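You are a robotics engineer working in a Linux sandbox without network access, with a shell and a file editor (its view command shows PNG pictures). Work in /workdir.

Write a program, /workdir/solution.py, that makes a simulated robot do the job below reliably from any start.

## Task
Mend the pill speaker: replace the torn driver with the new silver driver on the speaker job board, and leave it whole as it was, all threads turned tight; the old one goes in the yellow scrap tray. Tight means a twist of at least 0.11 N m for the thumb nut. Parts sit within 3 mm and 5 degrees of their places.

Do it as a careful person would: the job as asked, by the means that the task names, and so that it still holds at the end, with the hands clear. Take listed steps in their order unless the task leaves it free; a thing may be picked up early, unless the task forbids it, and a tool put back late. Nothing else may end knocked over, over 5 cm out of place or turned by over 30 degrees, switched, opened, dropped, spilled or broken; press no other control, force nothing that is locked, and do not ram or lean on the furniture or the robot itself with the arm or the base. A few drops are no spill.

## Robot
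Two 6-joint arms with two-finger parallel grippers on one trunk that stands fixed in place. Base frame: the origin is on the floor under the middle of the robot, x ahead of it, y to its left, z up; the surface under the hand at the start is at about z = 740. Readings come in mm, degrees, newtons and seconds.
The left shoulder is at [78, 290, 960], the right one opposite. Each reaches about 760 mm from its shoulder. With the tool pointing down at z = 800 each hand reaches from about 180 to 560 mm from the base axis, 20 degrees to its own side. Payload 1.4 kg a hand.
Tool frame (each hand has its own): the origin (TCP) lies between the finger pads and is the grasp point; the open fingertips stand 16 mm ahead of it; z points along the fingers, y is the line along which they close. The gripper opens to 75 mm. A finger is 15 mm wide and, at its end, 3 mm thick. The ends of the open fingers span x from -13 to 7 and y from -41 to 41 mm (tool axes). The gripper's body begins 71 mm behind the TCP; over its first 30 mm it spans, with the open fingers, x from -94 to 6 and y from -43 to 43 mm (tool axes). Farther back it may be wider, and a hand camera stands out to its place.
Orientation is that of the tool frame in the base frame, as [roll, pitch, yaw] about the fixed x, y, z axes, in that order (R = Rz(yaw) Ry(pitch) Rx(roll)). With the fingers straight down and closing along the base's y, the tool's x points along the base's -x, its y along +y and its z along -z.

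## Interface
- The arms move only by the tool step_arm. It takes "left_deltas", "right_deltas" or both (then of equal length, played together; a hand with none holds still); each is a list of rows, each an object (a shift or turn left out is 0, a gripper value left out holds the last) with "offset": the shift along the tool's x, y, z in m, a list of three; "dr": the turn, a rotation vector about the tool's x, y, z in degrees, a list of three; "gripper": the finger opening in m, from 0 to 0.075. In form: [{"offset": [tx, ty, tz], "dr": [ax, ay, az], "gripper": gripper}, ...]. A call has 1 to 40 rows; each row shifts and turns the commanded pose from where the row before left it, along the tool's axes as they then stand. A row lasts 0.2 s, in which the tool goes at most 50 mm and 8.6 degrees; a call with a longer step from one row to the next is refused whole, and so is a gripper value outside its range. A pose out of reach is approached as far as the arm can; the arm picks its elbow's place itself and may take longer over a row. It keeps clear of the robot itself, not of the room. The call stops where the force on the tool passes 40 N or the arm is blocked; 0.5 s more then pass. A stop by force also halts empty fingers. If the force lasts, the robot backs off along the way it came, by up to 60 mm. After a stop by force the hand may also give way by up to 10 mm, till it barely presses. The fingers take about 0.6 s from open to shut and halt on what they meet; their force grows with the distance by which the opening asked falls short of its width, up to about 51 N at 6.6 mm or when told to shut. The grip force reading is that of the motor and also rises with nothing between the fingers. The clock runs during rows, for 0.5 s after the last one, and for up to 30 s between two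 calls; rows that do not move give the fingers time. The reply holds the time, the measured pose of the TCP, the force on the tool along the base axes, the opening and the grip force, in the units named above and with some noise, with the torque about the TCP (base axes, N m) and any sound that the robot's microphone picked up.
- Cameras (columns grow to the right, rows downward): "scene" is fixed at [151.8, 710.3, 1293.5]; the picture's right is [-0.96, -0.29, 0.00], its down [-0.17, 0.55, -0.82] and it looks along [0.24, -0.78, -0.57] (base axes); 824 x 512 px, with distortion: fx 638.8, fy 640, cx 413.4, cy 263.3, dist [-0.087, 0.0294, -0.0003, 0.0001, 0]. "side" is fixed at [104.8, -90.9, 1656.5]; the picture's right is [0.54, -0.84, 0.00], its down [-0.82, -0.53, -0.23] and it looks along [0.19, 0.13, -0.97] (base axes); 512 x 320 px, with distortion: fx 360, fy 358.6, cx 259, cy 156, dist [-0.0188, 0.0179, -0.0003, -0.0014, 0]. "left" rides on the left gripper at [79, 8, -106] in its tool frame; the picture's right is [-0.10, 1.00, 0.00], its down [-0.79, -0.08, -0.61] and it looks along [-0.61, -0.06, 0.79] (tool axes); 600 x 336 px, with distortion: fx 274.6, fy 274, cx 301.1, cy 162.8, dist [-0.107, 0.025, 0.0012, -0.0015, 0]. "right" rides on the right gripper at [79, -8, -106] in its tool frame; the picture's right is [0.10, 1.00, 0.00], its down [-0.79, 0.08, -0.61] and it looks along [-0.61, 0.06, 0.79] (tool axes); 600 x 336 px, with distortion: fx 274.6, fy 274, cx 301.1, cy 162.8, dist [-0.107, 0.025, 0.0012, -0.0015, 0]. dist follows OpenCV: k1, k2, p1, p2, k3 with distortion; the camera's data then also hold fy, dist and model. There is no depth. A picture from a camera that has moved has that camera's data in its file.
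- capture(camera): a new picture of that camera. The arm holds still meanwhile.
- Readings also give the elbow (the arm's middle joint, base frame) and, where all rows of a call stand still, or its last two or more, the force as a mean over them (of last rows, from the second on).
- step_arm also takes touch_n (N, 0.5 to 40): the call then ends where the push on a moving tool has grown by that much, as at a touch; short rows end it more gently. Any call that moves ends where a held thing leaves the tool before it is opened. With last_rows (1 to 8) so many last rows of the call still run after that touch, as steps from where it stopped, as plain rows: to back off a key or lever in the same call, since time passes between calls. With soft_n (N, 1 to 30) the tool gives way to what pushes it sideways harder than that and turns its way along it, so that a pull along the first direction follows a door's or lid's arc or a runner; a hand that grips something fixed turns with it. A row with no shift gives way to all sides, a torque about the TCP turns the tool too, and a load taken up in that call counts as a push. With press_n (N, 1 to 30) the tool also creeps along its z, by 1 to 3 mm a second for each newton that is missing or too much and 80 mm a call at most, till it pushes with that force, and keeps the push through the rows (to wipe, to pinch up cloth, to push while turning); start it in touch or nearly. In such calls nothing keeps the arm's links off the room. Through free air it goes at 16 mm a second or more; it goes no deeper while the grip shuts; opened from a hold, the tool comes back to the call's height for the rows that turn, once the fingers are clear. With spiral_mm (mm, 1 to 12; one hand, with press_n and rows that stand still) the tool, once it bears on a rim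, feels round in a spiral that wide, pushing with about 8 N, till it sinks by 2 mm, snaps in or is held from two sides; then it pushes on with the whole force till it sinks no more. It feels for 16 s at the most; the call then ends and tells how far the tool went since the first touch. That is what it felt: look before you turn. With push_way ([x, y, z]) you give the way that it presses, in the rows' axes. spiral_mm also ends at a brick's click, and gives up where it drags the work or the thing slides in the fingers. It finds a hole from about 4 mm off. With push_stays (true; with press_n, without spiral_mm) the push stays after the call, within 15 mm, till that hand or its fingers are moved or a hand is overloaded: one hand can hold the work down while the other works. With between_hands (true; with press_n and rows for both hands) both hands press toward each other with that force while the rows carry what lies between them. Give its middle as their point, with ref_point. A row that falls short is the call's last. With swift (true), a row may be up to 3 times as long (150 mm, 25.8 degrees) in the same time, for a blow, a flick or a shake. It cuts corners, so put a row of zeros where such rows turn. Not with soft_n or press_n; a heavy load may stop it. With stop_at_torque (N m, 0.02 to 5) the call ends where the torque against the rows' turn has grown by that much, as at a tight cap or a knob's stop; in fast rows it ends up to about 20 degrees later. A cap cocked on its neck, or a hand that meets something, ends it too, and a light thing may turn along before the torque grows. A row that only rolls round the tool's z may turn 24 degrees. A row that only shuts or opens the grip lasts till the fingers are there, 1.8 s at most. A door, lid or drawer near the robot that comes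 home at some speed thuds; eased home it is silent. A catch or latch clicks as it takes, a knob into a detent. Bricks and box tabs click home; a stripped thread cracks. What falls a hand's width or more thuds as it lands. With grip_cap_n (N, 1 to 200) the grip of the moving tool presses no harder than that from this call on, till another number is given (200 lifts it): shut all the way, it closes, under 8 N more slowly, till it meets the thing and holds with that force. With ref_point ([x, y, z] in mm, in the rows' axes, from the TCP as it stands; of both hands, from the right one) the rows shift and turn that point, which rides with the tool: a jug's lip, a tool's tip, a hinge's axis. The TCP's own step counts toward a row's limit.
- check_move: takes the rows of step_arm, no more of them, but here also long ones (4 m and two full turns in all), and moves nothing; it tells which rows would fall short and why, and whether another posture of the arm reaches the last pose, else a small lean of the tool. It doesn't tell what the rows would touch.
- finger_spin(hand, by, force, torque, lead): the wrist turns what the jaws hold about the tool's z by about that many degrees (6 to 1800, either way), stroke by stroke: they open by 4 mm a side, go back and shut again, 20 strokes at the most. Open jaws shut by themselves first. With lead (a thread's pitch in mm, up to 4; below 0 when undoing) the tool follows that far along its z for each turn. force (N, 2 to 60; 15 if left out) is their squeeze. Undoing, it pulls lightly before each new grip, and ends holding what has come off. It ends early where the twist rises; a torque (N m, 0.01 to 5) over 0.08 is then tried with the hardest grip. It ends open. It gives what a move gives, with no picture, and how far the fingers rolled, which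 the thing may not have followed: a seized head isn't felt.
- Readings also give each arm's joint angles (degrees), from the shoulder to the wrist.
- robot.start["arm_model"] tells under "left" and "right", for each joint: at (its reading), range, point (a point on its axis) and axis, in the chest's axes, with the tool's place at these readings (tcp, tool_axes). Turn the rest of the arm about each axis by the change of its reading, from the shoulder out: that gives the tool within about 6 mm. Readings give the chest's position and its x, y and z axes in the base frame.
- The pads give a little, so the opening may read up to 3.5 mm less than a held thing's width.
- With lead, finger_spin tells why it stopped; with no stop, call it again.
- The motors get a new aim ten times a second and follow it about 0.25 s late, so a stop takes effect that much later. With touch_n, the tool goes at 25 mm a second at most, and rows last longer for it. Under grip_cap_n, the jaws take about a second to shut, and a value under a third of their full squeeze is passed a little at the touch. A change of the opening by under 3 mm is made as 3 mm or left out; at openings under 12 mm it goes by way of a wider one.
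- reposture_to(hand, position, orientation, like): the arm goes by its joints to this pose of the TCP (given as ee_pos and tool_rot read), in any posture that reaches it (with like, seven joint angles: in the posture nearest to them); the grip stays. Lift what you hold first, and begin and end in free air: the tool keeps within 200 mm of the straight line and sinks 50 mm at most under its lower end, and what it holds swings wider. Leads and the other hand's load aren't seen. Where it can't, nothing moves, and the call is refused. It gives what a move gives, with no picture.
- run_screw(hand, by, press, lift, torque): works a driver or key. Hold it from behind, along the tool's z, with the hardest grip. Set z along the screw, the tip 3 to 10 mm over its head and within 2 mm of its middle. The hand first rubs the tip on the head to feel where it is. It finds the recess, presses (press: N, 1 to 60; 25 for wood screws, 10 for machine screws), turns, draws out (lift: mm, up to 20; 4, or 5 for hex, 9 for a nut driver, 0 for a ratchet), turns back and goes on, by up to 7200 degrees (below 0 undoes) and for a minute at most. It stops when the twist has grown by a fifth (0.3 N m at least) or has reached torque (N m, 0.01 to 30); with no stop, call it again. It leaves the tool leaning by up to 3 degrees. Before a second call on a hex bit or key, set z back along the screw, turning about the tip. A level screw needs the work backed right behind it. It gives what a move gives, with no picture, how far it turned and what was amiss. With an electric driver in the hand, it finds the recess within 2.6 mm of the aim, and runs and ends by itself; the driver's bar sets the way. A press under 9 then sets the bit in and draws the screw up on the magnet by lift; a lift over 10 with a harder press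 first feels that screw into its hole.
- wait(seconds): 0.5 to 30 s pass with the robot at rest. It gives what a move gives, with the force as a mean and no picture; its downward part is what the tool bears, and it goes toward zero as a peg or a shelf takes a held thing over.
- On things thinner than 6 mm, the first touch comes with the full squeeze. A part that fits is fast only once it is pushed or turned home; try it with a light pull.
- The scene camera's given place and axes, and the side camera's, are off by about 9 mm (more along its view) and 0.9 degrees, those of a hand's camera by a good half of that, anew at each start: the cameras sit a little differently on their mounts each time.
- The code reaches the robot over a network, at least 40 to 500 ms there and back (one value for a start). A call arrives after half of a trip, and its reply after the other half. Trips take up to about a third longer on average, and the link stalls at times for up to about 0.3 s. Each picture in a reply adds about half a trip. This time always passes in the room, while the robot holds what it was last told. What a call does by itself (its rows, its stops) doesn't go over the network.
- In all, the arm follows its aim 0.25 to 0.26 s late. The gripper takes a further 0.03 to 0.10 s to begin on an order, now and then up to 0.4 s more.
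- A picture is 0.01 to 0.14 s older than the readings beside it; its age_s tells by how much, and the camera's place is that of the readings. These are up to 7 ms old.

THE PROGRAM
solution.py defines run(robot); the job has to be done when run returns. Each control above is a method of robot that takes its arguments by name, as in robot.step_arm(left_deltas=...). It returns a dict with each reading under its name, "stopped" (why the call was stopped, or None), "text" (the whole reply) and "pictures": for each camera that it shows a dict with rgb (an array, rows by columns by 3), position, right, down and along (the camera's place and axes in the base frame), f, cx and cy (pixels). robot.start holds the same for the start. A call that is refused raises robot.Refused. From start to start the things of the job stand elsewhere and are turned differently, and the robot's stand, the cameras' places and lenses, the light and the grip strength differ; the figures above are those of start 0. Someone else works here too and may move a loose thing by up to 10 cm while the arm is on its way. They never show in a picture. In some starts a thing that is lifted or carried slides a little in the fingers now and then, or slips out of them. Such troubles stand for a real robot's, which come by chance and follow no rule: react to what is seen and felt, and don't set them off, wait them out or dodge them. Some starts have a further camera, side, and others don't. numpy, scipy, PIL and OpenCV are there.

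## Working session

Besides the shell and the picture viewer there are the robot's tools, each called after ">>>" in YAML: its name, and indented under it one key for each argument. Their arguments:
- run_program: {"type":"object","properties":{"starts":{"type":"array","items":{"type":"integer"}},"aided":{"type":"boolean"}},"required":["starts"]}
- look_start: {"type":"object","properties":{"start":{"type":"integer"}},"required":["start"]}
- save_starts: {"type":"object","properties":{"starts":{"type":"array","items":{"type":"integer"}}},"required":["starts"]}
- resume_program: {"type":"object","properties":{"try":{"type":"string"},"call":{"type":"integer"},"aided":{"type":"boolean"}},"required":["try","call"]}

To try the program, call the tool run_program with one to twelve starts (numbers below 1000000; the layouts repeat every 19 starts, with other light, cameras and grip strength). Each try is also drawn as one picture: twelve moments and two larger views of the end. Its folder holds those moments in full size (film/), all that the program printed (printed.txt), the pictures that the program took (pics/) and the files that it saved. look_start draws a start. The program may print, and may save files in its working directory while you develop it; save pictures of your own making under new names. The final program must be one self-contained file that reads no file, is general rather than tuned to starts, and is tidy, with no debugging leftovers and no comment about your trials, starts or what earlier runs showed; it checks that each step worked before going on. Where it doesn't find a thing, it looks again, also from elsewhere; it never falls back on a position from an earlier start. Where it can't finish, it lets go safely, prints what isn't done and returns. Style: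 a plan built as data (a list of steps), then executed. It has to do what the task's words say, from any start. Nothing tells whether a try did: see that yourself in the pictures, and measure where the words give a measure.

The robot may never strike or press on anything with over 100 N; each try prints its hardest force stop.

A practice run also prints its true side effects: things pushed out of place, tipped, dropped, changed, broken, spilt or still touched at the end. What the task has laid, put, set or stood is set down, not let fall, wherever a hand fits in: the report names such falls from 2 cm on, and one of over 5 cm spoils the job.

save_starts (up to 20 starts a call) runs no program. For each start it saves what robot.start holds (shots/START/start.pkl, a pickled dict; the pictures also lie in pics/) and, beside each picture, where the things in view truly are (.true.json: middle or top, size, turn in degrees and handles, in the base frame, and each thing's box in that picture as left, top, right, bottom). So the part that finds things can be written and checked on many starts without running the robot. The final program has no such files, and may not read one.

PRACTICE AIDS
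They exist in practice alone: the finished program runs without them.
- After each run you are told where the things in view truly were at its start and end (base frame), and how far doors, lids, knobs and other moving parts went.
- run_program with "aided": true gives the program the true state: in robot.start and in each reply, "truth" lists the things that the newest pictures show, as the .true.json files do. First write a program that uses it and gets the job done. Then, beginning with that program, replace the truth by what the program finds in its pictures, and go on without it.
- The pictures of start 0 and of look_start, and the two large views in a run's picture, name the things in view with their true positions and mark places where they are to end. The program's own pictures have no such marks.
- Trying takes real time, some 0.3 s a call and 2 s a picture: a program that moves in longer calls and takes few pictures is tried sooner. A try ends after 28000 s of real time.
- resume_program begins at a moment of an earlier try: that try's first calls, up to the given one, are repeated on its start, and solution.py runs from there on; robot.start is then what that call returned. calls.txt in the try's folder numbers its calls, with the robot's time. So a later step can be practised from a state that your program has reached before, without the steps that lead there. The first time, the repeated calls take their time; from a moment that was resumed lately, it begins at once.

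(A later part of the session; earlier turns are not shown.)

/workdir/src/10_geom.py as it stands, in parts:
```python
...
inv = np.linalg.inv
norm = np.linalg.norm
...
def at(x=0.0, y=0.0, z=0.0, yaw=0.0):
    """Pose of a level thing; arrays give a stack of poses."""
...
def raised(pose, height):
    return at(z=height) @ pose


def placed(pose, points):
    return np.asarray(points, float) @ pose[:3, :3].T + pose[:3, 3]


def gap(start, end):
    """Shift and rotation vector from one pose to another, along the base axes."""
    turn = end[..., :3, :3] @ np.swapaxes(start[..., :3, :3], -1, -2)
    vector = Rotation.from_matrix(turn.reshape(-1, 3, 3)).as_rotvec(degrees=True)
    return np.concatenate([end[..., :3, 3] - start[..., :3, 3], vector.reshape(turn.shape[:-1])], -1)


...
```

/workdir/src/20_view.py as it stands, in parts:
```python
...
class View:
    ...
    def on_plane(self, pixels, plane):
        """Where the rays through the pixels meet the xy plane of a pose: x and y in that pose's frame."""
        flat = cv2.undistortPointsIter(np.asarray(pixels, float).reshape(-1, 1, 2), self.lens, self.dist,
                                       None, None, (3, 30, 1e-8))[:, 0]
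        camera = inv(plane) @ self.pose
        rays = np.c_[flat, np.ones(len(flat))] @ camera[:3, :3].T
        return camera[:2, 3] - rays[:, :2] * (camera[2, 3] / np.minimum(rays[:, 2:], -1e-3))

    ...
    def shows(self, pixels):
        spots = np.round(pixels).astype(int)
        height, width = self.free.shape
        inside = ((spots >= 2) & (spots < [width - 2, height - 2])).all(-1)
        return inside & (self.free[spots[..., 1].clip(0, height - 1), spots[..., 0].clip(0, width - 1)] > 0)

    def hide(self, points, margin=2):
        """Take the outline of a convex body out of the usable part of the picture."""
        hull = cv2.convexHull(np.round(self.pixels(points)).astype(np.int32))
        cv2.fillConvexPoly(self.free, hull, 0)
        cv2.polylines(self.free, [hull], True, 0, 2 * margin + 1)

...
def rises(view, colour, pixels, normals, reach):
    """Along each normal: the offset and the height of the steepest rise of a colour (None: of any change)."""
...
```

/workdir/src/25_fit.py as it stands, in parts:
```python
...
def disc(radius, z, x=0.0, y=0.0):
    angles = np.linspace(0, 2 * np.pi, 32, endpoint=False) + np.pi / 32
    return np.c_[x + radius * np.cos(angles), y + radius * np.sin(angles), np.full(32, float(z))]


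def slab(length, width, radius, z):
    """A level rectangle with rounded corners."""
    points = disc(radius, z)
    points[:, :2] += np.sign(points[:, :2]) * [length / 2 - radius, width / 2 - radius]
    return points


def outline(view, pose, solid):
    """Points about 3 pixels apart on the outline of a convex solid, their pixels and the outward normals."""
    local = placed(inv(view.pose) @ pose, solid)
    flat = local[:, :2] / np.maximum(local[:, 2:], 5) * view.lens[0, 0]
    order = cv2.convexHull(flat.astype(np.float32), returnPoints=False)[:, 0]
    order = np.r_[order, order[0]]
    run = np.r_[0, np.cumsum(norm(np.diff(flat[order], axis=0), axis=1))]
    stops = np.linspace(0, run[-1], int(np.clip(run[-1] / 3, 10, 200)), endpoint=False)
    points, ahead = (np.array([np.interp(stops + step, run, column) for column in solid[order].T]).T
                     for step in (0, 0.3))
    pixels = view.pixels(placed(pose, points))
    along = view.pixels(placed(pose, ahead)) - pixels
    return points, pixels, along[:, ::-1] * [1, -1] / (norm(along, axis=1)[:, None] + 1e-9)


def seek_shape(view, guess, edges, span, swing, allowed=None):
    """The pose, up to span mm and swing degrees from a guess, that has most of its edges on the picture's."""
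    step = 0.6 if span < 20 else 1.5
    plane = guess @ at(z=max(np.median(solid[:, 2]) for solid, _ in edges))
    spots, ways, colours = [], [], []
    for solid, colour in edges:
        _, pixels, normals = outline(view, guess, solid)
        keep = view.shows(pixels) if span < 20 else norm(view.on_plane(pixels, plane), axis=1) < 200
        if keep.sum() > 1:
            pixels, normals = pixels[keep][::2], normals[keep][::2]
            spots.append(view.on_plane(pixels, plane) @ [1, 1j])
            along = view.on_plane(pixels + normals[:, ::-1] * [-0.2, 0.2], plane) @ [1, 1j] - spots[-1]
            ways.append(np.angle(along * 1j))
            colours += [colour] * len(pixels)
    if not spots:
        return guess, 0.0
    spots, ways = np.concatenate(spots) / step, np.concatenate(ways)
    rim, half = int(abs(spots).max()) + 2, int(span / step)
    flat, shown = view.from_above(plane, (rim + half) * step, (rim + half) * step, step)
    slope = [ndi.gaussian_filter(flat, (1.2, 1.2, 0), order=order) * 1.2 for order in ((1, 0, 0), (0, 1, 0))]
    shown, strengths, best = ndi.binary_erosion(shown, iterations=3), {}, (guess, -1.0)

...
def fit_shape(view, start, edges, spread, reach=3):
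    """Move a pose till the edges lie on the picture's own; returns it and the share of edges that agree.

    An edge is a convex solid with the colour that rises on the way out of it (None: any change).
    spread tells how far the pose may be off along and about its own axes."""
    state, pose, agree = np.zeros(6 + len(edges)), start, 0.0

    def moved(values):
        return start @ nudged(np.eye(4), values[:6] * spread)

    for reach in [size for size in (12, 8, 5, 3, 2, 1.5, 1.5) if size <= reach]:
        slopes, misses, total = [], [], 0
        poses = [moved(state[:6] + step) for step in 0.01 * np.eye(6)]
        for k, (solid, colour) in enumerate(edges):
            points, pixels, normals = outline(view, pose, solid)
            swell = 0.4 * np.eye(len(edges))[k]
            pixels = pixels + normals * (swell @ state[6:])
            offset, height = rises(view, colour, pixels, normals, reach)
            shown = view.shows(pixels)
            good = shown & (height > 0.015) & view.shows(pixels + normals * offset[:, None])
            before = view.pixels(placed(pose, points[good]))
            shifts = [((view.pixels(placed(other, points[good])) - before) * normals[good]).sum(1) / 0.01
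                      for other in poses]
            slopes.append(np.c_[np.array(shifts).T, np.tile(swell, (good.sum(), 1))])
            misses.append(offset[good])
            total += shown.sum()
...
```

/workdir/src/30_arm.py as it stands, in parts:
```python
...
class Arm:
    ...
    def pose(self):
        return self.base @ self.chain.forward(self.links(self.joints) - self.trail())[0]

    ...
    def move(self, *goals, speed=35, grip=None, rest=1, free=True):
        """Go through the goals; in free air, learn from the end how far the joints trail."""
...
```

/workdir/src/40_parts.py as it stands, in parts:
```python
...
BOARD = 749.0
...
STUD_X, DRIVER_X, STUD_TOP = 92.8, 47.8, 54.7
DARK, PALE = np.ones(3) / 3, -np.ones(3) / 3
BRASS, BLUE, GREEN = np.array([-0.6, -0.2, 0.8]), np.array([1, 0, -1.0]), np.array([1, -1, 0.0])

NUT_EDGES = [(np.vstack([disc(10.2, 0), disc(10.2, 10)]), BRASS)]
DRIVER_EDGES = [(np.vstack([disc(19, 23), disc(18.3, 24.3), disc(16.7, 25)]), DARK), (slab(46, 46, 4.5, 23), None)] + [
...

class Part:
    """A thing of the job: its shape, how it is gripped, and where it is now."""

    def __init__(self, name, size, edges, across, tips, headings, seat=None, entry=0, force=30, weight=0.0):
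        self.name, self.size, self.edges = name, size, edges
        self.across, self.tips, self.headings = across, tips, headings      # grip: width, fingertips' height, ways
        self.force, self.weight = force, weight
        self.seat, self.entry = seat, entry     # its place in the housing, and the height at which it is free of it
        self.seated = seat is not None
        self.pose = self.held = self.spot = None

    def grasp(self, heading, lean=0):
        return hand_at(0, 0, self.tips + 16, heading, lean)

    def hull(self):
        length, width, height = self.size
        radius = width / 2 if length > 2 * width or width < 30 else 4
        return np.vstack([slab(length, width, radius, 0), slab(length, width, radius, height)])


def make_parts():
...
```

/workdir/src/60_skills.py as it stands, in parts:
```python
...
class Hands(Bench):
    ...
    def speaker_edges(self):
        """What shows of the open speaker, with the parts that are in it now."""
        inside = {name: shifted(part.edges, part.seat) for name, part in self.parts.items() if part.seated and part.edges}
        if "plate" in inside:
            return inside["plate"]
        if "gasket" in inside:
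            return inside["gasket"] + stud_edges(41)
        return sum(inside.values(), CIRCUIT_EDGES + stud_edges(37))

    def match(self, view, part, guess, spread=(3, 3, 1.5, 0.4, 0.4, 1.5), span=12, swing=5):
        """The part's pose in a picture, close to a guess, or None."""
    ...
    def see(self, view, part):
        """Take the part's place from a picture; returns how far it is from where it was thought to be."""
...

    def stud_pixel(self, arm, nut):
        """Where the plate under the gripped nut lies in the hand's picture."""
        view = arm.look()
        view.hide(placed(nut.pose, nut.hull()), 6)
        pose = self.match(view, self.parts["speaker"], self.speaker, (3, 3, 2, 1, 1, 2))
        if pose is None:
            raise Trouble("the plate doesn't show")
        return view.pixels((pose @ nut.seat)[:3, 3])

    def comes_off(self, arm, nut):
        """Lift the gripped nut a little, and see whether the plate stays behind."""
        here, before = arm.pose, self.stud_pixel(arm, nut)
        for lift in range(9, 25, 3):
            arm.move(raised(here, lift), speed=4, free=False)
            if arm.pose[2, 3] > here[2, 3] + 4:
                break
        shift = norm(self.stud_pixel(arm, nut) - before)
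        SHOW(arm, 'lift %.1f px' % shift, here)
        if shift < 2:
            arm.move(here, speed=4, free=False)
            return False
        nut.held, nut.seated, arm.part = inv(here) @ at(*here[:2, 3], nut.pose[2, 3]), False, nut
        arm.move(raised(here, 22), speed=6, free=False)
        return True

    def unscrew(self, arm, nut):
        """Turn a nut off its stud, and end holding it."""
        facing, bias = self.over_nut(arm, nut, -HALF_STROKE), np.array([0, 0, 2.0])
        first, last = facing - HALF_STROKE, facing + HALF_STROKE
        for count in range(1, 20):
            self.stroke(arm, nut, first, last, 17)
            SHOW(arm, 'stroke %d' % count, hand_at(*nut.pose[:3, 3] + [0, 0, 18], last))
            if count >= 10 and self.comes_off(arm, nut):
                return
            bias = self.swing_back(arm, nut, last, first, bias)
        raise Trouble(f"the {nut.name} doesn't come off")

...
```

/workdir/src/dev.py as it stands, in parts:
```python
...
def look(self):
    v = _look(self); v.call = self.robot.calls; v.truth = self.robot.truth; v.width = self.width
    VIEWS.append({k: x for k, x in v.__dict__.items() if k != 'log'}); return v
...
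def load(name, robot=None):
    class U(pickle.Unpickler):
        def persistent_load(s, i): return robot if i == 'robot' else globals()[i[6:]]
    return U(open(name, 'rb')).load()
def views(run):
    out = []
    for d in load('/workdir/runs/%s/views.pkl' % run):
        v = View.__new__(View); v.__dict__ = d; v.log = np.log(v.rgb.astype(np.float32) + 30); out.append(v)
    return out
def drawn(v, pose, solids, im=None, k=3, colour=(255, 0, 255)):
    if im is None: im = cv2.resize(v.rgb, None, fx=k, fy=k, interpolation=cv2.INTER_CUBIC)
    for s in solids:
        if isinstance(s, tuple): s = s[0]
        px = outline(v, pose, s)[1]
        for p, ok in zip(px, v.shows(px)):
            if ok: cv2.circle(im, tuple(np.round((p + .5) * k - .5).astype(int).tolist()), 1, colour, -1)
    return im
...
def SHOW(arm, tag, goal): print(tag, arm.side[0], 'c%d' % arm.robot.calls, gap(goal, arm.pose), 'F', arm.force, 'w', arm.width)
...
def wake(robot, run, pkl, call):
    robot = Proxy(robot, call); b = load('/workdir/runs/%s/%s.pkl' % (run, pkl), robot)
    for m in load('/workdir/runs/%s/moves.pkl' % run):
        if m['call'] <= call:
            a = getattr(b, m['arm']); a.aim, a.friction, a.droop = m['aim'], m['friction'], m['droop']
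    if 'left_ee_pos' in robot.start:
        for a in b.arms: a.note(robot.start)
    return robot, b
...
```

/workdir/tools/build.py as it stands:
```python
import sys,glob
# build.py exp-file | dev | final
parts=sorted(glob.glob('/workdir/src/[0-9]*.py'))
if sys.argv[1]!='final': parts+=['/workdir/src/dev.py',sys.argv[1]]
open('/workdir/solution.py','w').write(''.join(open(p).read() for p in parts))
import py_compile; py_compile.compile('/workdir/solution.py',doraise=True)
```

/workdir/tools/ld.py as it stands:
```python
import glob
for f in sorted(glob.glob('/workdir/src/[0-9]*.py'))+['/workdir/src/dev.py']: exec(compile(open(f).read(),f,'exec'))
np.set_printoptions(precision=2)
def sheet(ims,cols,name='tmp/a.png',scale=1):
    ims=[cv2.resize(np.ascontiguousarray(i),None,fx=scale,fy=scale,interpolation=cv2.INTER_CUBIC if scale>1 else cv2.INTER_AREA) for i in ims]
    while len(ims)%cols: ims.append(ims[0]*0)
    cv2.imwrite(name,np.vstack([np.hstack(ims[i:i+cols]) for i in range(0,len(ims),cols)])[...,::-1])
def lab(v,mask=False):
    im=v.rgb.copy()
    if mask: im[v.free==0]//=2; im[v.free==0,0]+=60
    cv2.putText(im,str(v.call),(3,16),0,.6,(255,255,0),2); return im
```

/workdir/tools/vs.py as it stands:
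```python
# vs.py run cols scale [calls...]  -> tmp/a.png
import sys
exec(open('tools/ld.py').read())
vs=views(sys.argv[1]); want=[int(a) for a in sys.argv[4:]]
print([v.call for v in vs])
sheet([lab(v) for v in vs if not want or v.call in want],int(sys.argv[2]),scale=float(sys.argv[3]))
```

>>> resume_program:
  try: "021_start0"
  call: 128
  aided: true

```text
start 0: the program crashed; ended at 370 s after 46 calls; force stops 0; side effects: pill clamp is still touched; picture: runs/024_start0/film.png
truly, at the start (base frame, mm): pill speaker housing middle [405.0, 91.0, 776.0], turned -109.0 degrees; silver driver middle [323.0, 259.0, 762.0], turned -83.0 degrees; pill speaker grille middle [405.0, 91.0, 790.0], turned -109.0 degrees; yellow scrap tray top [291.0, -118.0, 753.0], turned 148.0 degrees; scrap tray middle [291.0, -118.0, 759.0], turned -32.0 degrees; speaker job board middle [315.0, 46.0, 744.0], turned -89.0 degrees; parts rest middle [220.0, 44.0, 756.0], turned -89.0 degrees; solder reel middle [181.0, -340.0, 754.0], turned -85.0 degrees; speaker leaflet middle [612.0, 61.0, 873.0], turned -90.0 degrees; solder reel middle [181.0, -426.0, 754.0], turned -94.0 degrees; wooden caddy middle [421.0, -430.0, 762.0], turned -90.0 degrees
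truly, at the end (base frame, mm): pill speaker housing middle [397.0, 186.0, 776.0], turned -142.0 degrees; silver driver middle [323.0, 259.0, 762.0], turned -83.0 degrees; silver driver middle [359.0, 156.0, 775.0], turned -142.0 degrees; driver gasket middle [397.0, 186.0, 787.0], turned -142.0 degrees; clamp plate middle [396.0, 185.0, 796.0], turned -143.0 degrees; thumb nut middle [356.0, 203.0, 754.0], turned -165.0 degrees; thumb nut middle [323.0, 129.0, 803.0], turned 85.0 degrees; pill speaker grille middle [421.0, 333.0, 768.0], turned -31.0 degrees; torn driver middle [435.0, 215.0, 775.0], turned -142.0 degrees; yellow scrap tray top [291.0, -118.0, 753.0], turned 148.0 degrees; speaker job board middle [315.0, 46.0, 744.0], turned -89.0 degrees; parts rest middle [220.0, 44.0, 756.0], turned -89.0 degrees; solder reel middle [181.0, -340.0, 754.0], turned -85.0 degrees; solder reel middle [181.0, -426.0, 754.0], turned -94.0 degrees; scrap tray middle [291.0, -118.0, 759.0], turned -32.0 degrees; wooden caddy middle [421.0, -430.0, 762.0], turned -90.0 degrees
stroke 1 l c134 [ 1.2  1.2 -1.7  0.4 -0.3 -0.5] F [ 5.  -1.4  1.1] w 18.9
stroke 2 l c137 [ 0.8 -2.3 -2.6 -0.7  0.2 -0.5] F [ 6.  -2.8  0.2] w 19.7
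stroke 3 l c140 [ 0.5  3.2 -2.6  0.3  0.5 -0.5] F [ 5.8 -1.5  0.3] w 18.9
stroke 4 l c143 [-0.   1.3 -2.5 -0.1  0.2 -0.6] F [ 5.6 -3.2  0.3] w 18.9
stroke 5 l c146 [-1.1  0.4 -1.6 -0.   0.4 -0.8] F [ 5.1 -1.7  1.4] w 19.7
stroke 6 l c149 [-1.3  0.1 -1.   0.1  0.5 -0.6] F [ 5.8 -2.9  0.4] w 19.4
stroke 7 l c152 [-1.6 -0.4 -0.9  0.   0.4 -0.9] F [ 4.5 -2.3  1.3] w 19.0
stroke 8 l c155 [-0.7  0.3 -1.3  0.2  0.5 -0.7] F [ 6.5 -2.8  0.5] w 19.9
stroke 9 l c158 [-0.7  1.6 -1.1  0.3  0.7 -0.8] F [ 5.7 -2.9  0.8] w 19.0
stroke 10 l c161 [-0.3  1.2 -1.4  0.4  0.5 -0.7] F [ 4.8 -1.7  0.4] w 19.7
lift 6.6 px l c165 [-1.4  1.2  3.8  1.1  0.4  0. ] F [-2.3  1.9 -4.2] w 19.6
    T: housing [399, 93, 781] -106 3; nut [359, 197, 754] -176 0; nut [374, 5, 811] 168 3
put right nut l c170 [-11.1 -17.7  39.8  -3.    2.8   0.8] F [-2.3 -6.6 31.6] w 19.0
Traceback (most recent call last):
  File "solution.py", line 1246, in run
    b.put(L, at(*spot, BOARD, L.bearing(spot) - heading_of(inv(P[name].held)))); tr(robot, 'nut', 'housing'); print(P[name].pose[:3, 3]); mark(b, name[:-4])
    ~~~~~^^^^^^^^^^^^^^^^^^^^^^^^^^^^^^^^^^^^^^^^^^^^^^^^^^^^^^^^^^^^^^^^^^^^^^
  File "solution.py", line 980, in put
    self.let_go(arm)
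    ~~~~~~~~~~~^^^^^
  File "solution.py", line 963, in let_go
    return self.see(arm.look(), part)
           ~~~~~~~~^^^^^^^^^^^^^^^^^^
  File "solution.py", line 880, in see
    raise Trouble(f"the {part.name} isn't where it was")
<run_path>.Trouble: the right nut isn't where it was
```

```bash
cd /workdir && cat > tools/fs.py <<'EOF'
# fs.py run cols calls... : pictures with guess (yellow) and fit (magenta)
import sys
exec(open('tools/ld.py').read())
vs={v.call:v for v in views(sys.argv[1])}; F=load('runs/%s/fits.pkl'%sys.argv[1]); ims=[]
k=float(sys.argv[3])
for c in map(int,sys.argv[4:]):
    v=vs[c]; im=cv2.resize(lab(v),None,fx=k,fy=k,interpolation=cv2.INTER_CUBIC)
    for f in F:
        if f['call']==c:
            v.free=np.unpackbits(f['free'])[:336*600].reshape(336,600)
            drawn(v,f['pose'],f['edges'],im,k); print(c,f['name'],f['pose'][:3,3],gap(f['guess'],f['pose']),'%.2f %.2f'%(f['score'],f['agree']))
    ims.append(im)
sheet(ims,int(sys.argv[2]))
EOF
python tools/fs.py 024_start0 2 1.6 162 165; python - <<'EOF'
exec(open('tools/ld.py').read())
for v in views('024_start0'):
    t=[t for t in v.truth if 'nut' in t['name'] and t['centre'][2]>790]; h=[t for t in v.truth if 'housing' in t['name']]
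    print(v.call, [(x['centre'],x['yaw'],x['tilt']) for x in t+h])
EOF
```

```text
162 speaker [404.19  91.52 748.14] [-2.46 -1.09 -0.72 -0.65  0.41  0.34] 0.66 0.85
165 speaker [403.67  92.4  749.56] [-2.97 -0.21  0.7   0.4  -0.22 -0.12] 0.65 0.72
130 [([377.0, 3.0, 799.0], -105.0, 0), ([402.0, 92.0, 776.0], -105.0, 0)]
132 [([377.0, 3.0, 799.0], -105.0, 0), ([402.0, 92.0, 776.0], -105.0, 0)]
136 [([378.0, 2.0, 799.0], 84.0, 0), ([402.0, 92.0, 776.0], -105.0, 0)]
139 [([380.0, 2.0, 800.0], -85.0, 0), ([403.0, 92.0, 776.0], -104.0, 0)]
142 [([379.0, 2.0, 800.0], 130.0, 0), ([402.0, 92.0, 776.0], -104.0, 0)]
145 [([379.0, 1.0, 801.0], -8.0, 0), ([402.0, 91.0, 776.0], -104.0, 0)]
148 [([379.0, 1.0, 801.0], -158.0, 0), ([402.0, 91.0, 776.0], -104.0, 0)]
151 [([378.0, 1.0, 802.0], 47.0, 0), ([402.0, 91.0, 776.0], -105.0, 0)]
154 [([378.0, 2.0, 802.0], -99.0, 0), ([401.0, 91.0, 776.0], -105.0, 0)]
157 [([378.0, 1.0, 803.0], 112.0, 0), ([401.0, 91.0, 776.0], -105.0, 0)]
160 [([377.0, 2.0, 803.0], -52.0, 0), ([401.0, 92.0, 776.0], -105.0, 0)]
162 [([377.0, 2.0, 803.0], 166.0, 0), ([400.0, 92.0, 776.0], -105.0, 0)]
165 [([376.0, 3.0, 807.0], 167.0, 1), ([400.0, 92.0, 779.0], -105.0, 1)]
168 [([323.0, 129.0, 803.0], 85.0, 0), ([396.0, 186.0, 776.0], -142.0, 0)]
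174 [([323.0, 129.0, 803.0], 85.0, 0), ([397.0, 186.0, 776.0], -142.0, 0)]
```

View /workdir/tmp/a.png

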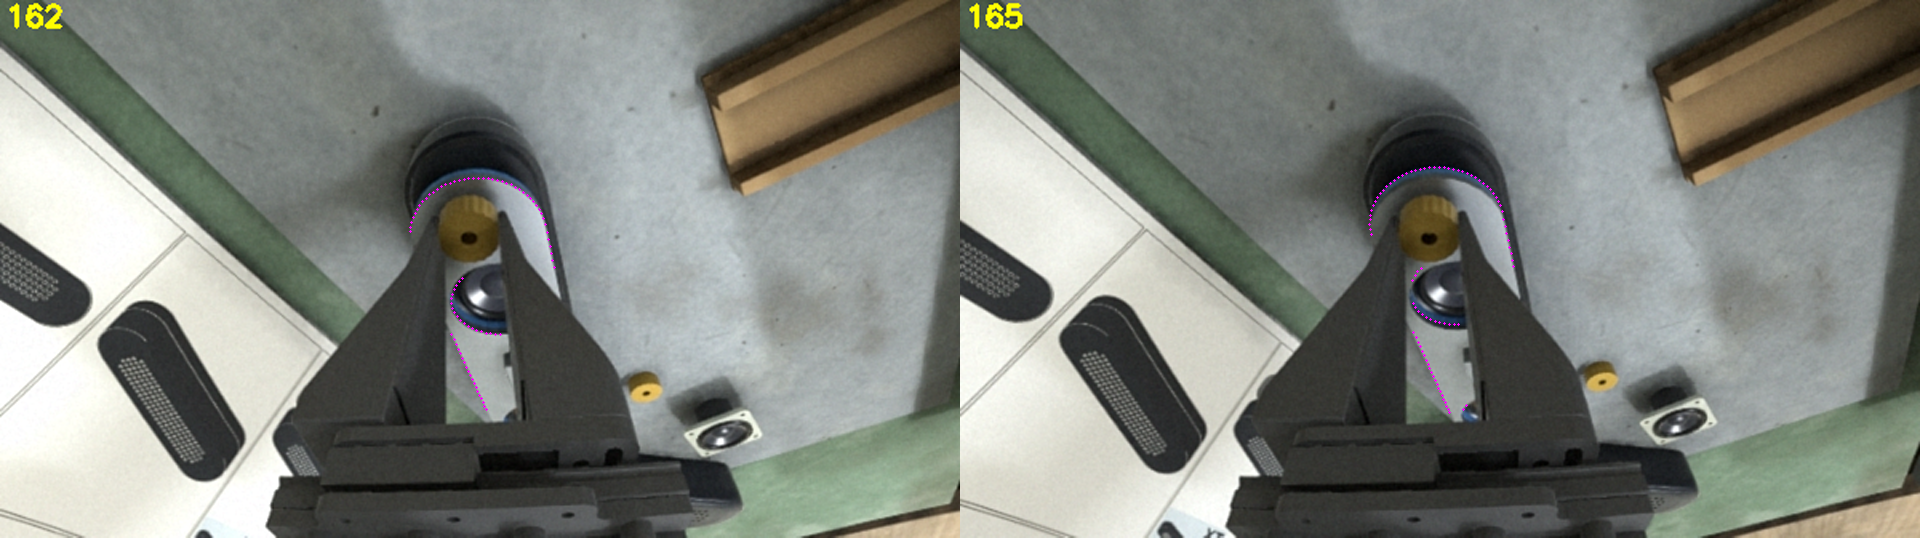

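```bash
cd /workdir && python tools/vs.py 019_start0 3 1.05 231 233 235 239 245 251 254 256 258 260 264 270
```

```text
[103, 105, 108, 111, 114, 117, 120, 123, 126, 129, 132, 135, 138, 141, 144, 147, 150, 153, 156, 159, 162, 165, 168, 171, 176, 179, 181, 183, 186, 189, 192, 195, 198, 201, 204, 207, 210, 213, 216, 219, 221, 226, 229, 231, 233, 235, 237, 239, 241, 243, 245, 251, 254, 256, 258, 260, 262, 264, 266, 268, 270]
```

View /workdir/tmp/a.png

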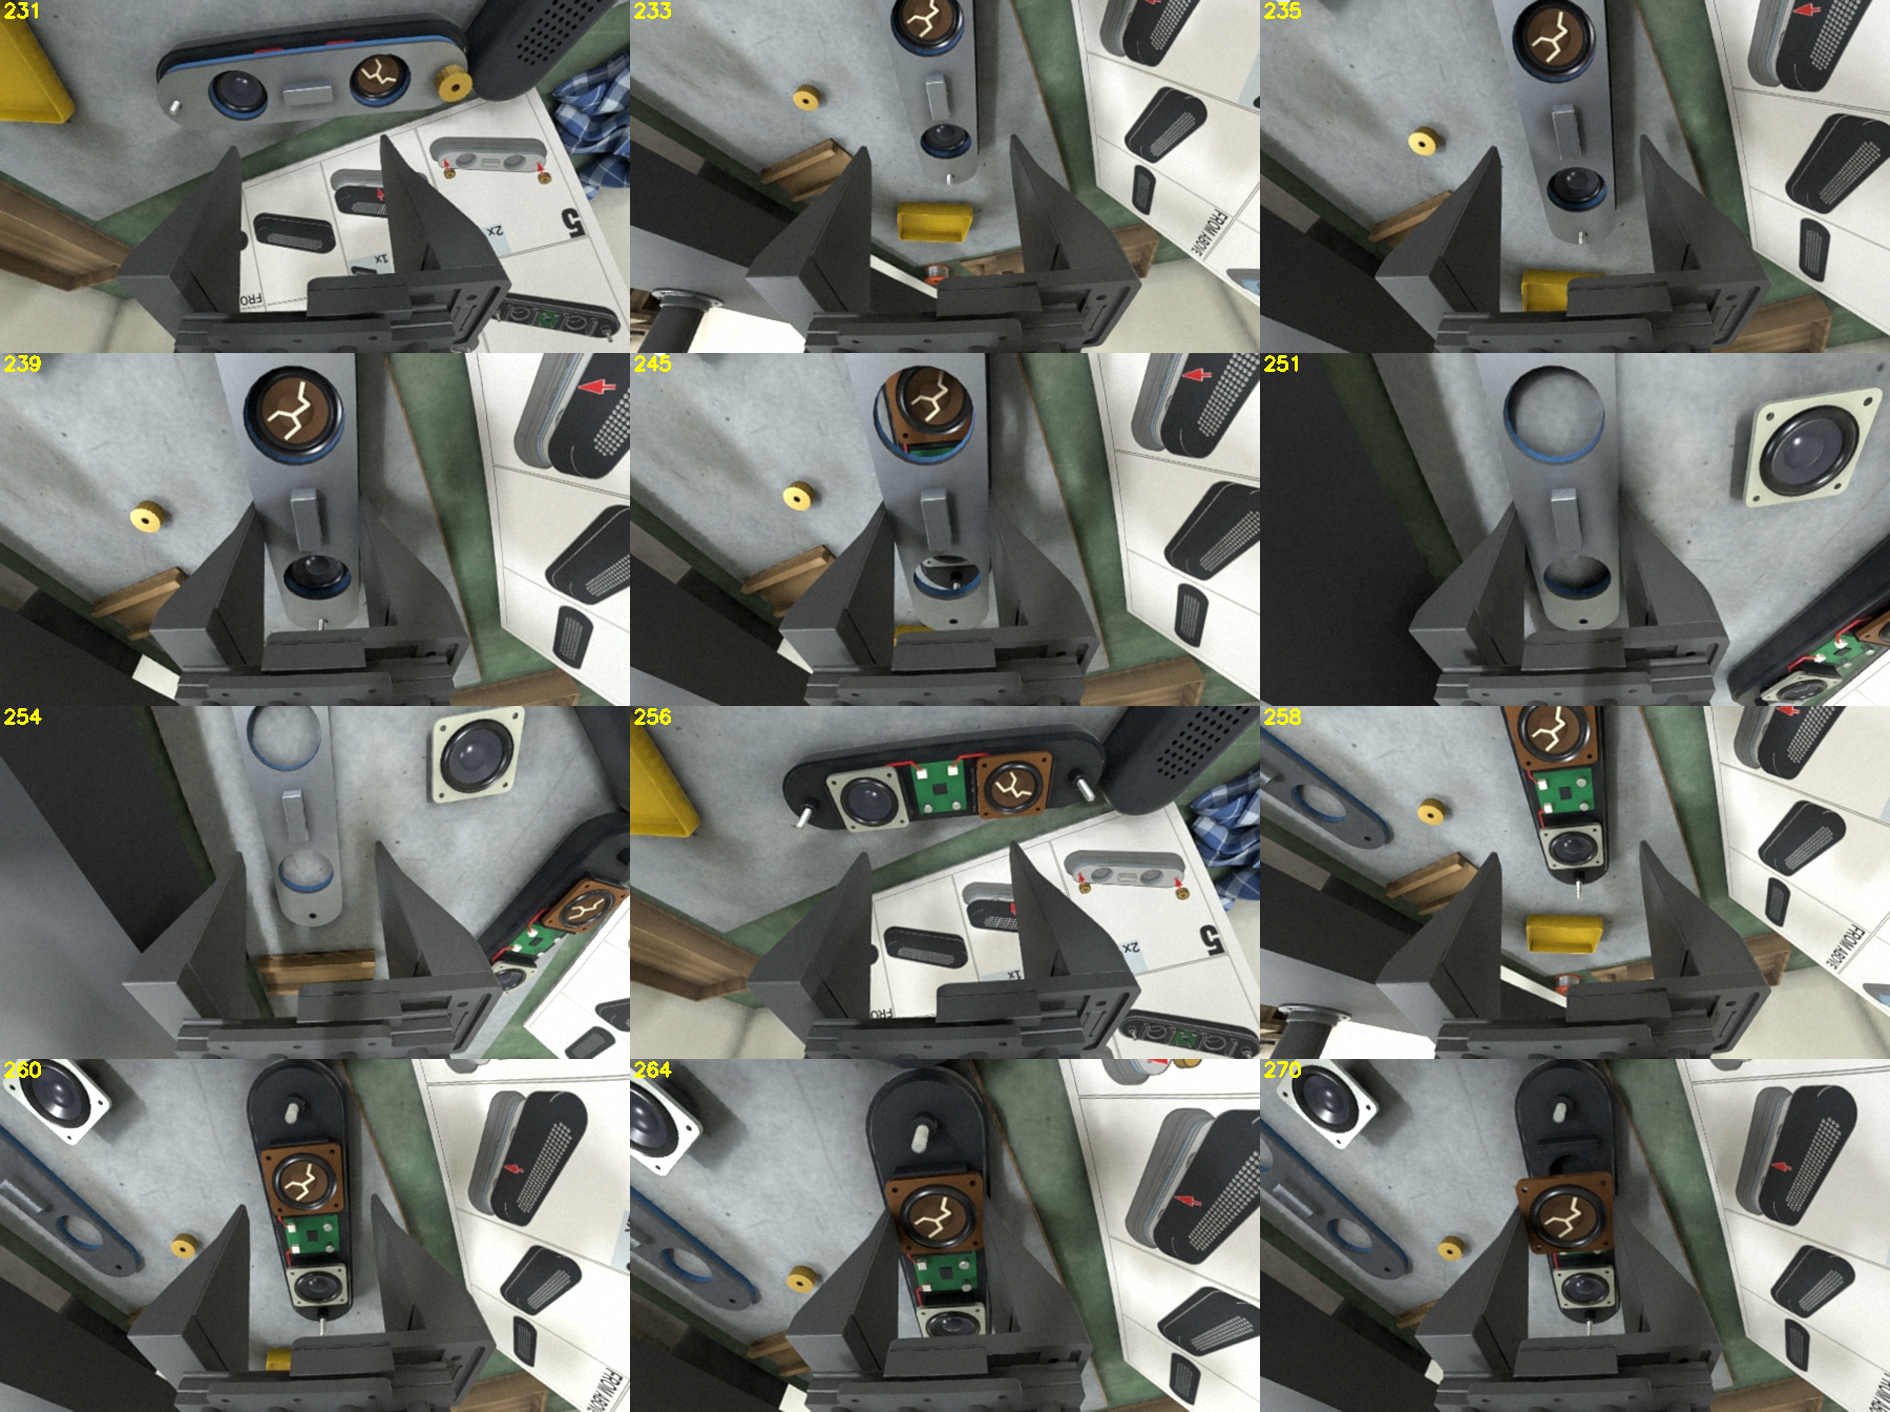

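```bash
cd /workdir && python - <<'EOF'
p='src/25_fit.py'; s=open(p).read()
s=s.replace('''def outline(view, pose, solid):
    """Points about 3 pixels apart on the outline of a convex solid, their pixels and the outward normals."""
''','''class Edge:
    """The outline of a convex solid, and the colour that rises on the way out of it (None: any change).

    With side 1 or -1, only the part that faces the camera or faces away from it shows."""

    def __init__(self, solid, colour=None, side=0):
        self.solid, self.colour, self.side = solid, colour, side


def outline(view, pose, edge):
    """Points about 3 pixels apart on an edge, their pixels and the outward normals."""
    solid = edge.solid
''')
s=s.replace('''    return points, pixels, along[:, ::-1] * [1, -1] / (norm(along, axis=1)[:, None] + 1e-9)
''','''    normals = along[:, ::-1] * [1, -1] / (norm(along, axis=1)[:, None] + 1e-9)
    facing = ((view.pixels(placed(pose, points - [0, 0, 1])) - pixels) * normals).sum(1)
    keep = facing * edge.side >= 0.3 * abs(edge.side)
    return points[keep], pixels[keep], normals[keep]
''')
s=s.replace("max(np.median(solid[:, 2]) for solid, _ in edges)","max(np.median(edge.solid[:, 2]) for edge in edges)")
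s=s.replace('''    for solid, colour in edges:
        _, pixels, normals = outline(view, guess, solid)
        keep = view.shows(pixels) if span < 20 else norm(view.on_plane(pixels, plane), axis=1) < 200
        if keep.sum() > 1:''','''    for edge in edges:
        _, pixels, normals = outline(view, guess, edge)
        keep = view.shows(pixels) | (span >= 20)
        if keep.sum() > 1:''')
s=s.replace("colours += [colour] * len(pixels)","colours += [edge.colour] * len(pixels)")
s=s.replace('''    An edge is a convex solid with the colour that rises on the way out of it (None: any change).
''','')
s=s.replace('''        for k, (solid, colour) in enumerate(edges):
            points, pixels, normals = outline(view, pose, solid)
''','''        for k, edge in enumerate(edges):
            points, pixels, normals = outline(view, pose, edge)
            if not len(points):
                continue
''')
s=s.replace("rises(view, colour, pixels, normals, reach)","rises(view, edge.colour, pixels, normals, reach)")
open(p,'w').write(s)
p='src/40_parts.py'; s=open(p).read()
a=s.index('NUT_EDGES ='); e=s.index('class Part')
s=s[:a]+'''HOLES, STUDS = (DRIVER_X, -DRIVER_X), (STUD_X, -STUD_X)

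NUT_EDGES = [Edge(np.vstack([disc(10.2, 0), disc(10.2, 10)]), BRASS)]
DRIVER_EDGES = [Edge(np.vstack([disc(19, 23), disc(18.3, 24.3), disc(16.7, 25)]), DARK), Edge(slab(46, 46, 4.5, 23))] + [
    Edge(disc(1.7, 23, x, y), DARK) for x in (-18, 18) for y in (-18, 18)]
GASKET_EDGES = [Edge(np.vstack([slab(212, 50, 25, 0), slab(212, 50, 25, 5)]), BLUE)] + [
    Edge(disc(19.8, z, x), -BLUE, side) for x in HOLES for z, side in ((0, -1), (5, 1))]
PLATE_EDGES = [Edge(slab(212, 50, 25, 4)), Edge(slab(212, 50, 25, 0), None, 1), Edge(slab(30, 12, 0.5, 13))] + [
    Edge(disc(19.8, z, x), None, side) for x in HOLES for z, side in ((0, -1), (4, 0))]
UNDER_PLATE_EDGES = [Edge(slab(212, 50, 25, 35.7), BLUE, 1)] + [Edge(disc(19.8, 35.7, x), -BLUE, -1) for x in HOLES]
CIRCUIT_EDGES = [Edge(slab(34, 38.5, 0.5, 27.3), GREEN)]


def shifted(edges, pose):
    return [Edge(placed(pose, edge.solid), edge.colour, edge.side) for edge in edges]


def stud_edges(low, colour):
    return [Edge(np.vstack([disc(2.5, low, x), disc(2.5, STUD_TOP - 1.2, x), disc(1.4, STUD_TOP, x)]), colour)
            for x in STUDS]


'''+s[e:]
open(p,'w').write(s)
p='src/60_skills.py'; s=open(p).read()
s=s.replace('''            return inside["plate"]
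''','''            return inside["plate"] + UNDER_PLATE_EDGES + ([] if len(inside) > 4 else stud_edges(45, None))
''').replace("stud_edges(41)","stud_edges(41, PALE)").replace("stud_edges(37)","stud_edges(37, PALE)")
a=s.index('    def stud_pixel'); e=s.index('    def unscrew')
s=s[:a]+'''    def comes_off(self, arm, nut):
        """Lift the gripped nut a little, and see whether the plate's end stays behind."""
        here, before = arm.pose, arm.look()
        before.hide(placed(nut.pose, nut.hull()), 4)
        end = np.vstack([disc(24, z, nut.seat[0, 3] * 0.87) for z in (33, 45)])
        for lift in range(9, 25, 3):
            arm.move(raised(here, lift), speed=4, free=False)
            if arm.pose[2, 3] > here[2, 3] + 4:
                break
        shift = picture_shift(before, arm.look(), placed(self.speaker, end))
        SHOW(arm, 'lift %.1f px' % shift, here)
        if shift > 2.2:
            arm.move(raised(here, 24), speed=6, free=False)
            SHOW(arm, 'up', here)
            if arm.pose[2, 3] > here[2, 3] + 13:
                nut.held, nut.seated, arm.part = inv(here) @ at(*here[:2, 3], nut.pose[2, 3]), False, nut
                return True
        arm.move(here, speed=4, free=False)
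        return False

'''+s[e:]
open(p,'w').write(s)
p='src/25_fit.py'; s=open(p).read()
s+='''

def picture_shift(before, after, solid):
    """How many pixels the picture of a convex solid has moved from one view to the next."""
    mask = np.zeros_like(before.free)
    cv2.fillConvexPoly(mask, cv2.convexHull(np.round(before.pixels(solid)).astype(np.int32)), 1)
    rows, columns = np.nonzero((mask & before.free)[14:-14, 14:-14])
    first, second = (view.log - cv2.GaussianBlur(view.log, (0, 0), 4) for view in (before, after))
    patch = first[rows + 14, columns + 14]
    costs = np.array([[abs(second[rows + i, columns + j] - patch).mean() for j in range(29)] for i in range(29)])
    return norm(np.array(np.unravel_index(costs.argmin(), costs.shape)) - 14)
'''
open(p,'w').write(s)
p='src/dev.py'; s=open(p).read()
s=s.replace("        if isinstance(s, tuple): s = s[0]\n","")
s=s.replace("    if 'left_ee_pos' in robot.start:","    for k, q in make_parts().items(): b.parts[k].edges = q.edges\n    if 'left_ee_pos' in robot.start:")
open(p,'w').write(s)
EOF
cat > tools/t7.py <<'EOF'
exec(open('tools/ld.py').read())
import time
P=make_parts()
def S_of(v,off=(5.5,2.5)):
    t=[t for t in v.truth if 'housing' in t['name']][0]; return at(t['centre'][0]+off[0],t['centre'][1]+off[1],BOARD,t['yaw']+180)
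for run,pairs,nut in (('024_start0',[(162,165)],'right nut'),('022_start0',[(128,130),(128,132),(128,134)],'left nut')):
    vs={v.call:v for v in views(run)}
    for a,c in pairs:
        S=S_of(vs[a],(5,1)); n=P[nut]; vs[a].hide(placed(raised(S@n.seat,4.5),n.hull()),4)
        end=np.vstack([disc(24,z,n.seat[0,3]*.87) for z in (33,45)]); t=time.time()
        print(run,a,c,picture_shift(vs[a],vs[c],placed(S,end)),time.time()-t)
ims=[]
for run,calls in (('024_start0',(130,132,162,165)),('019_start0',(231,233,235,237,103))):
    vs={v.call:v for v in views(run)}
    for c in calls:
        v=vs[c]; S=S_of(v); E=shifted(PLATE_EDGES,P['plate'].seat)+UNDER_PLATE_EDGES
        rs=[]
        for k in range(5):
            g=S@at(*np.random.uniform(-6,6,2),0,np.random.uniform(-3,3))
            p,sc=seek_shape(v,g,E,12,5); p,ag=fit_shape(v,p,E,(3,3,1.5,.4,.4,1.5)); rs.append(gap(S,p))
        print(c,np.mean(rs,0),np.std(rs,0),'%.2f %.2f'%(sc,ag)); ims.append(drawn(v,p,E,k=2)[:500,250:950])
sheet(ims,3,scale=.9)
EOF
python tools/t7.py
```

```text
024_start0 162 165 1.4142135623730951 0.02950763702392578
022_start0 128 130 1.0 0.06136202812194824
022_start0 128 132 2.23606797749979 0.0617983341217041
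022_start0 128 134 5.385164807134504 0.061899423599243164
130 [-1.97 -0.35  1.03 -0.13 -0.   -1.05] [0.18 0.08 0.16 0.01 0.02 0.09] 0.62 0.62
132 [-0.84 -1.66  1.05 -0.13 -0.05 -0.58] [0.02 0.01 0.03 0.01 0.01 0.01] 0.65 0.58
162 [-1.81 -3.26  0.47  0.05 -0.04  0.24] [0.07 0.03 0.06 0.02 0.01 0.06] 0.65 0.70
165 [-1.87 -1.02  1.98  0.03 -0.12 -0.26] [0.43 0.43 0.62 0.07 0.07 0.1 ] 0.56 0.75
231 [-0.06 -0.24 -0.18  0.03 -0.1  -0.33] [0.05 0.01 0.04 0.01 0.01 0.04] 0.63 0.73
233 [-0.7  -1.85 -0.04  0.25 -0.06 -0.52] [0.01 0.01 0.02 0.   0.   0.  ] 0.60 0.79
235 [-0.07 -1.25  0.26  0.37 -0.07 -0.39] [0.   0.   0.01 0.   0.   0.  ] 0.63 0.78
237 [ 0.05 -1.16  0.5   0.27 -0.04 -0.31] [0.   0.   0.01 0.   0.   0.  ] 0.66 0.77
103 [ 0.94  2.02  1.71 -0.01  0.05 -0.3 ] [0.05 0.02 0.04 0.01 0.01 0.02] 0.62 0.68
```

View /workdir/tmp/a.png

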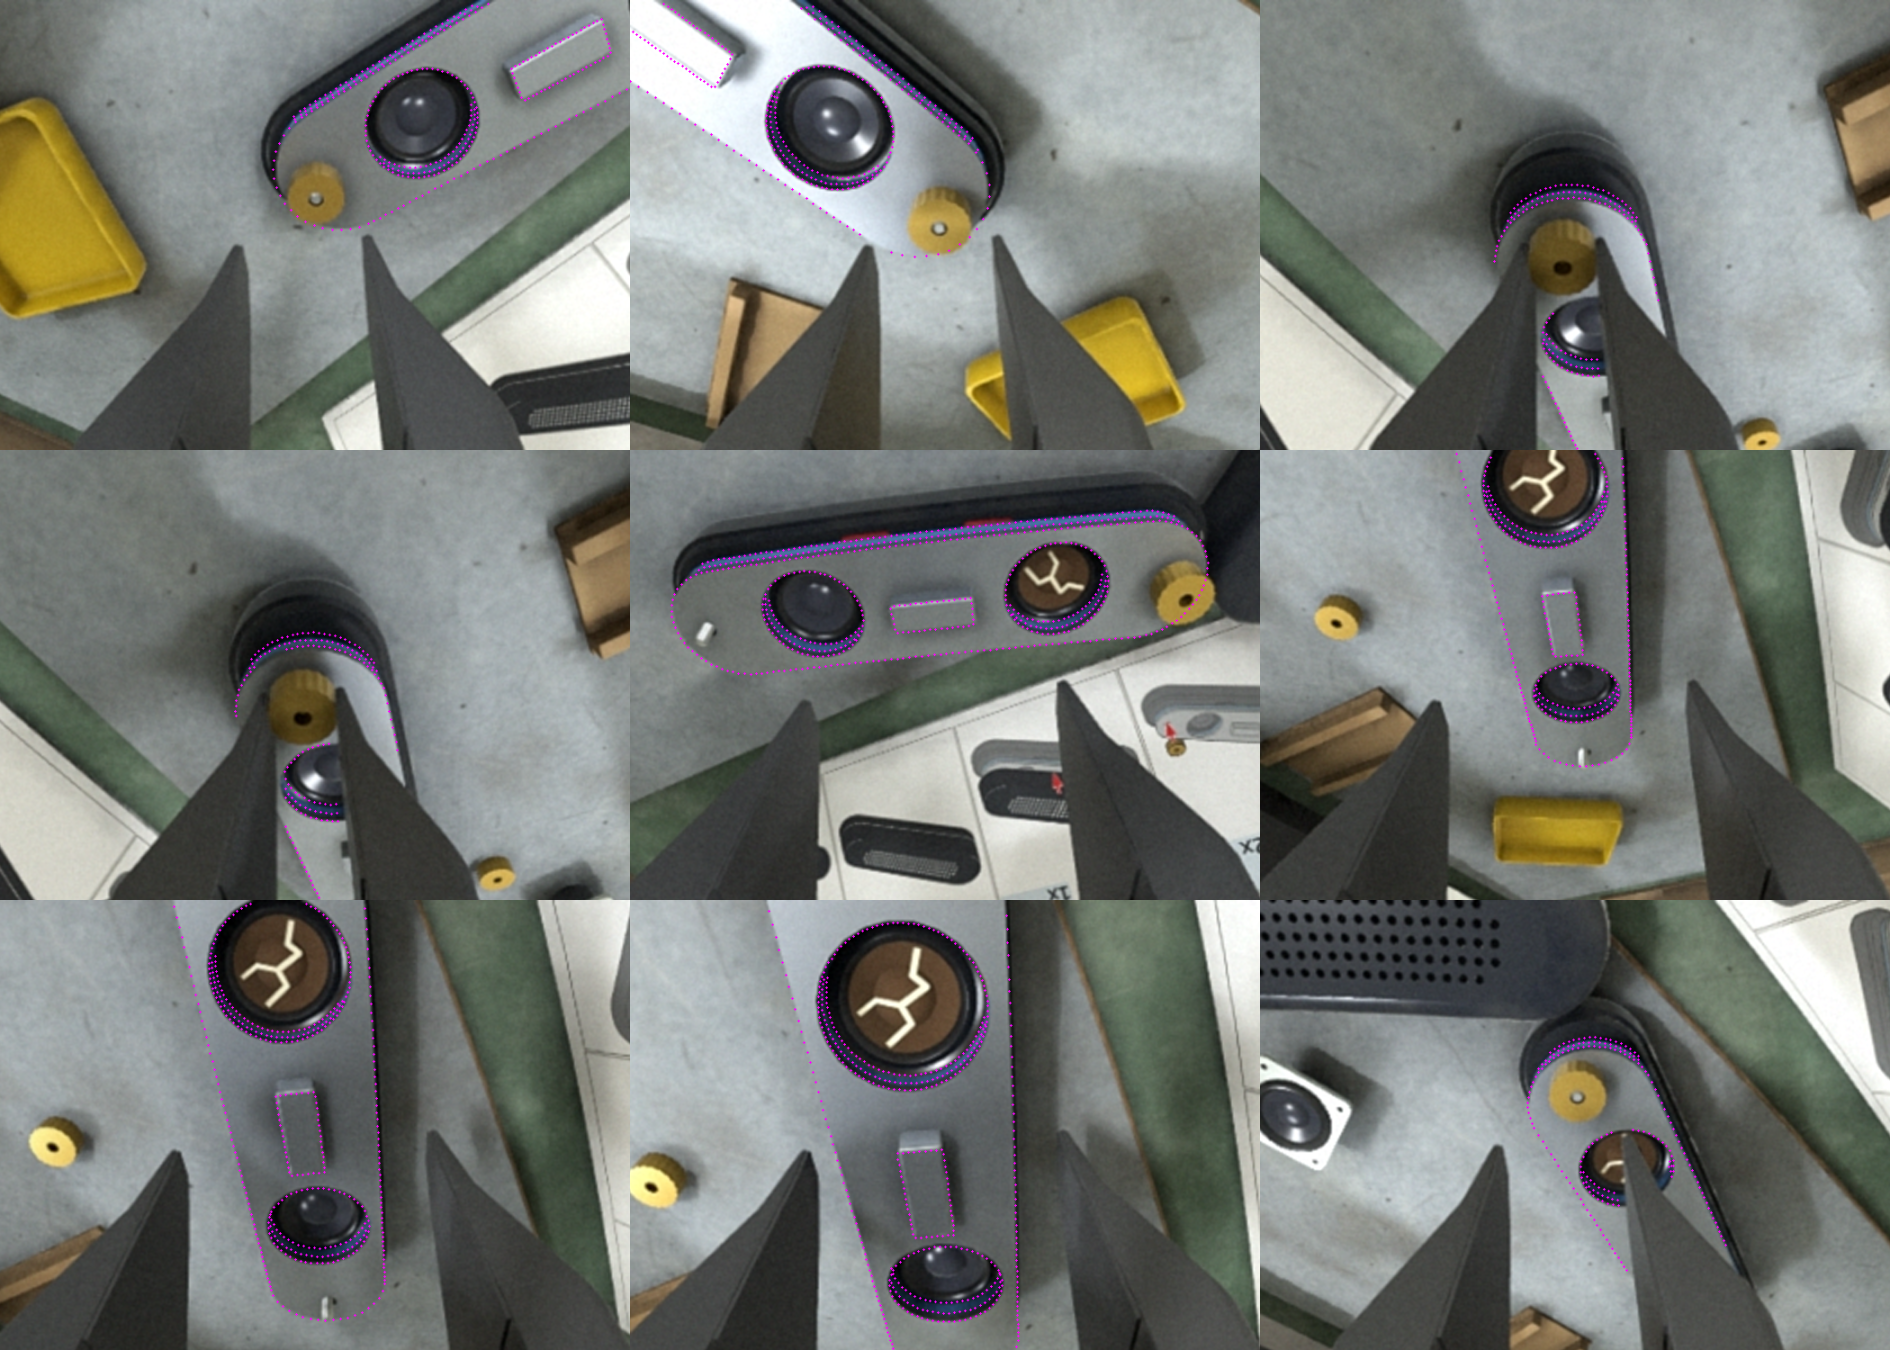

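```bash
cd /workdir && python - <<'EOF'
p='src/25_fit.py'; s=open(p).read(); s=s[:s.index('\n\ndef picture_shift')]; open(p,'w').write(s)
p='src/60_skills.py'; s=open(p).read()
a=s.index('    def comes_off'); e=s.index('    def unscrew')
s=s[:a]+'''    def comes_off(self, arm, nut):
        """Lift the gripped nut, and see whether the plate stays behind."""
        here, speaker = arm.pose, self.parts["speaker"]
        held = inv(here) @ at(*here[:2, 3], nut.pose[2, 3])
        self.see(arm.look(), speaker)
        for lift in (26, 34):
            arm.move(raised(here, lift), speed=5, free=False)
            view = arm.look()
            view.hide(placed(view.tool @ held, nut.hull()), 4)
            pose = self.match(view, speaker, self.speaker)
            SHOW(arm, 'lift %s' % (pose is not None and gap(self.speaker, pose)), here)
            if arm.pose[2, 3] > here[2, 3] + 16:
                if pose is None or norm(gap(self.speaker, pose)[:3]) > 5:
                    break
                nut.held, nut.seated, arm.part = held, False, nut
                return True
        arm.move(here, speed=4, free=False)
        return False

'''+s[e:]
s=s.replace("count >= 10 and self.comes_off","count >= 11 and self.comes_off")
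open(p,'w').write(s)
EOF
python tools/build.py exp/e13.py
```

```text
(no output)
```

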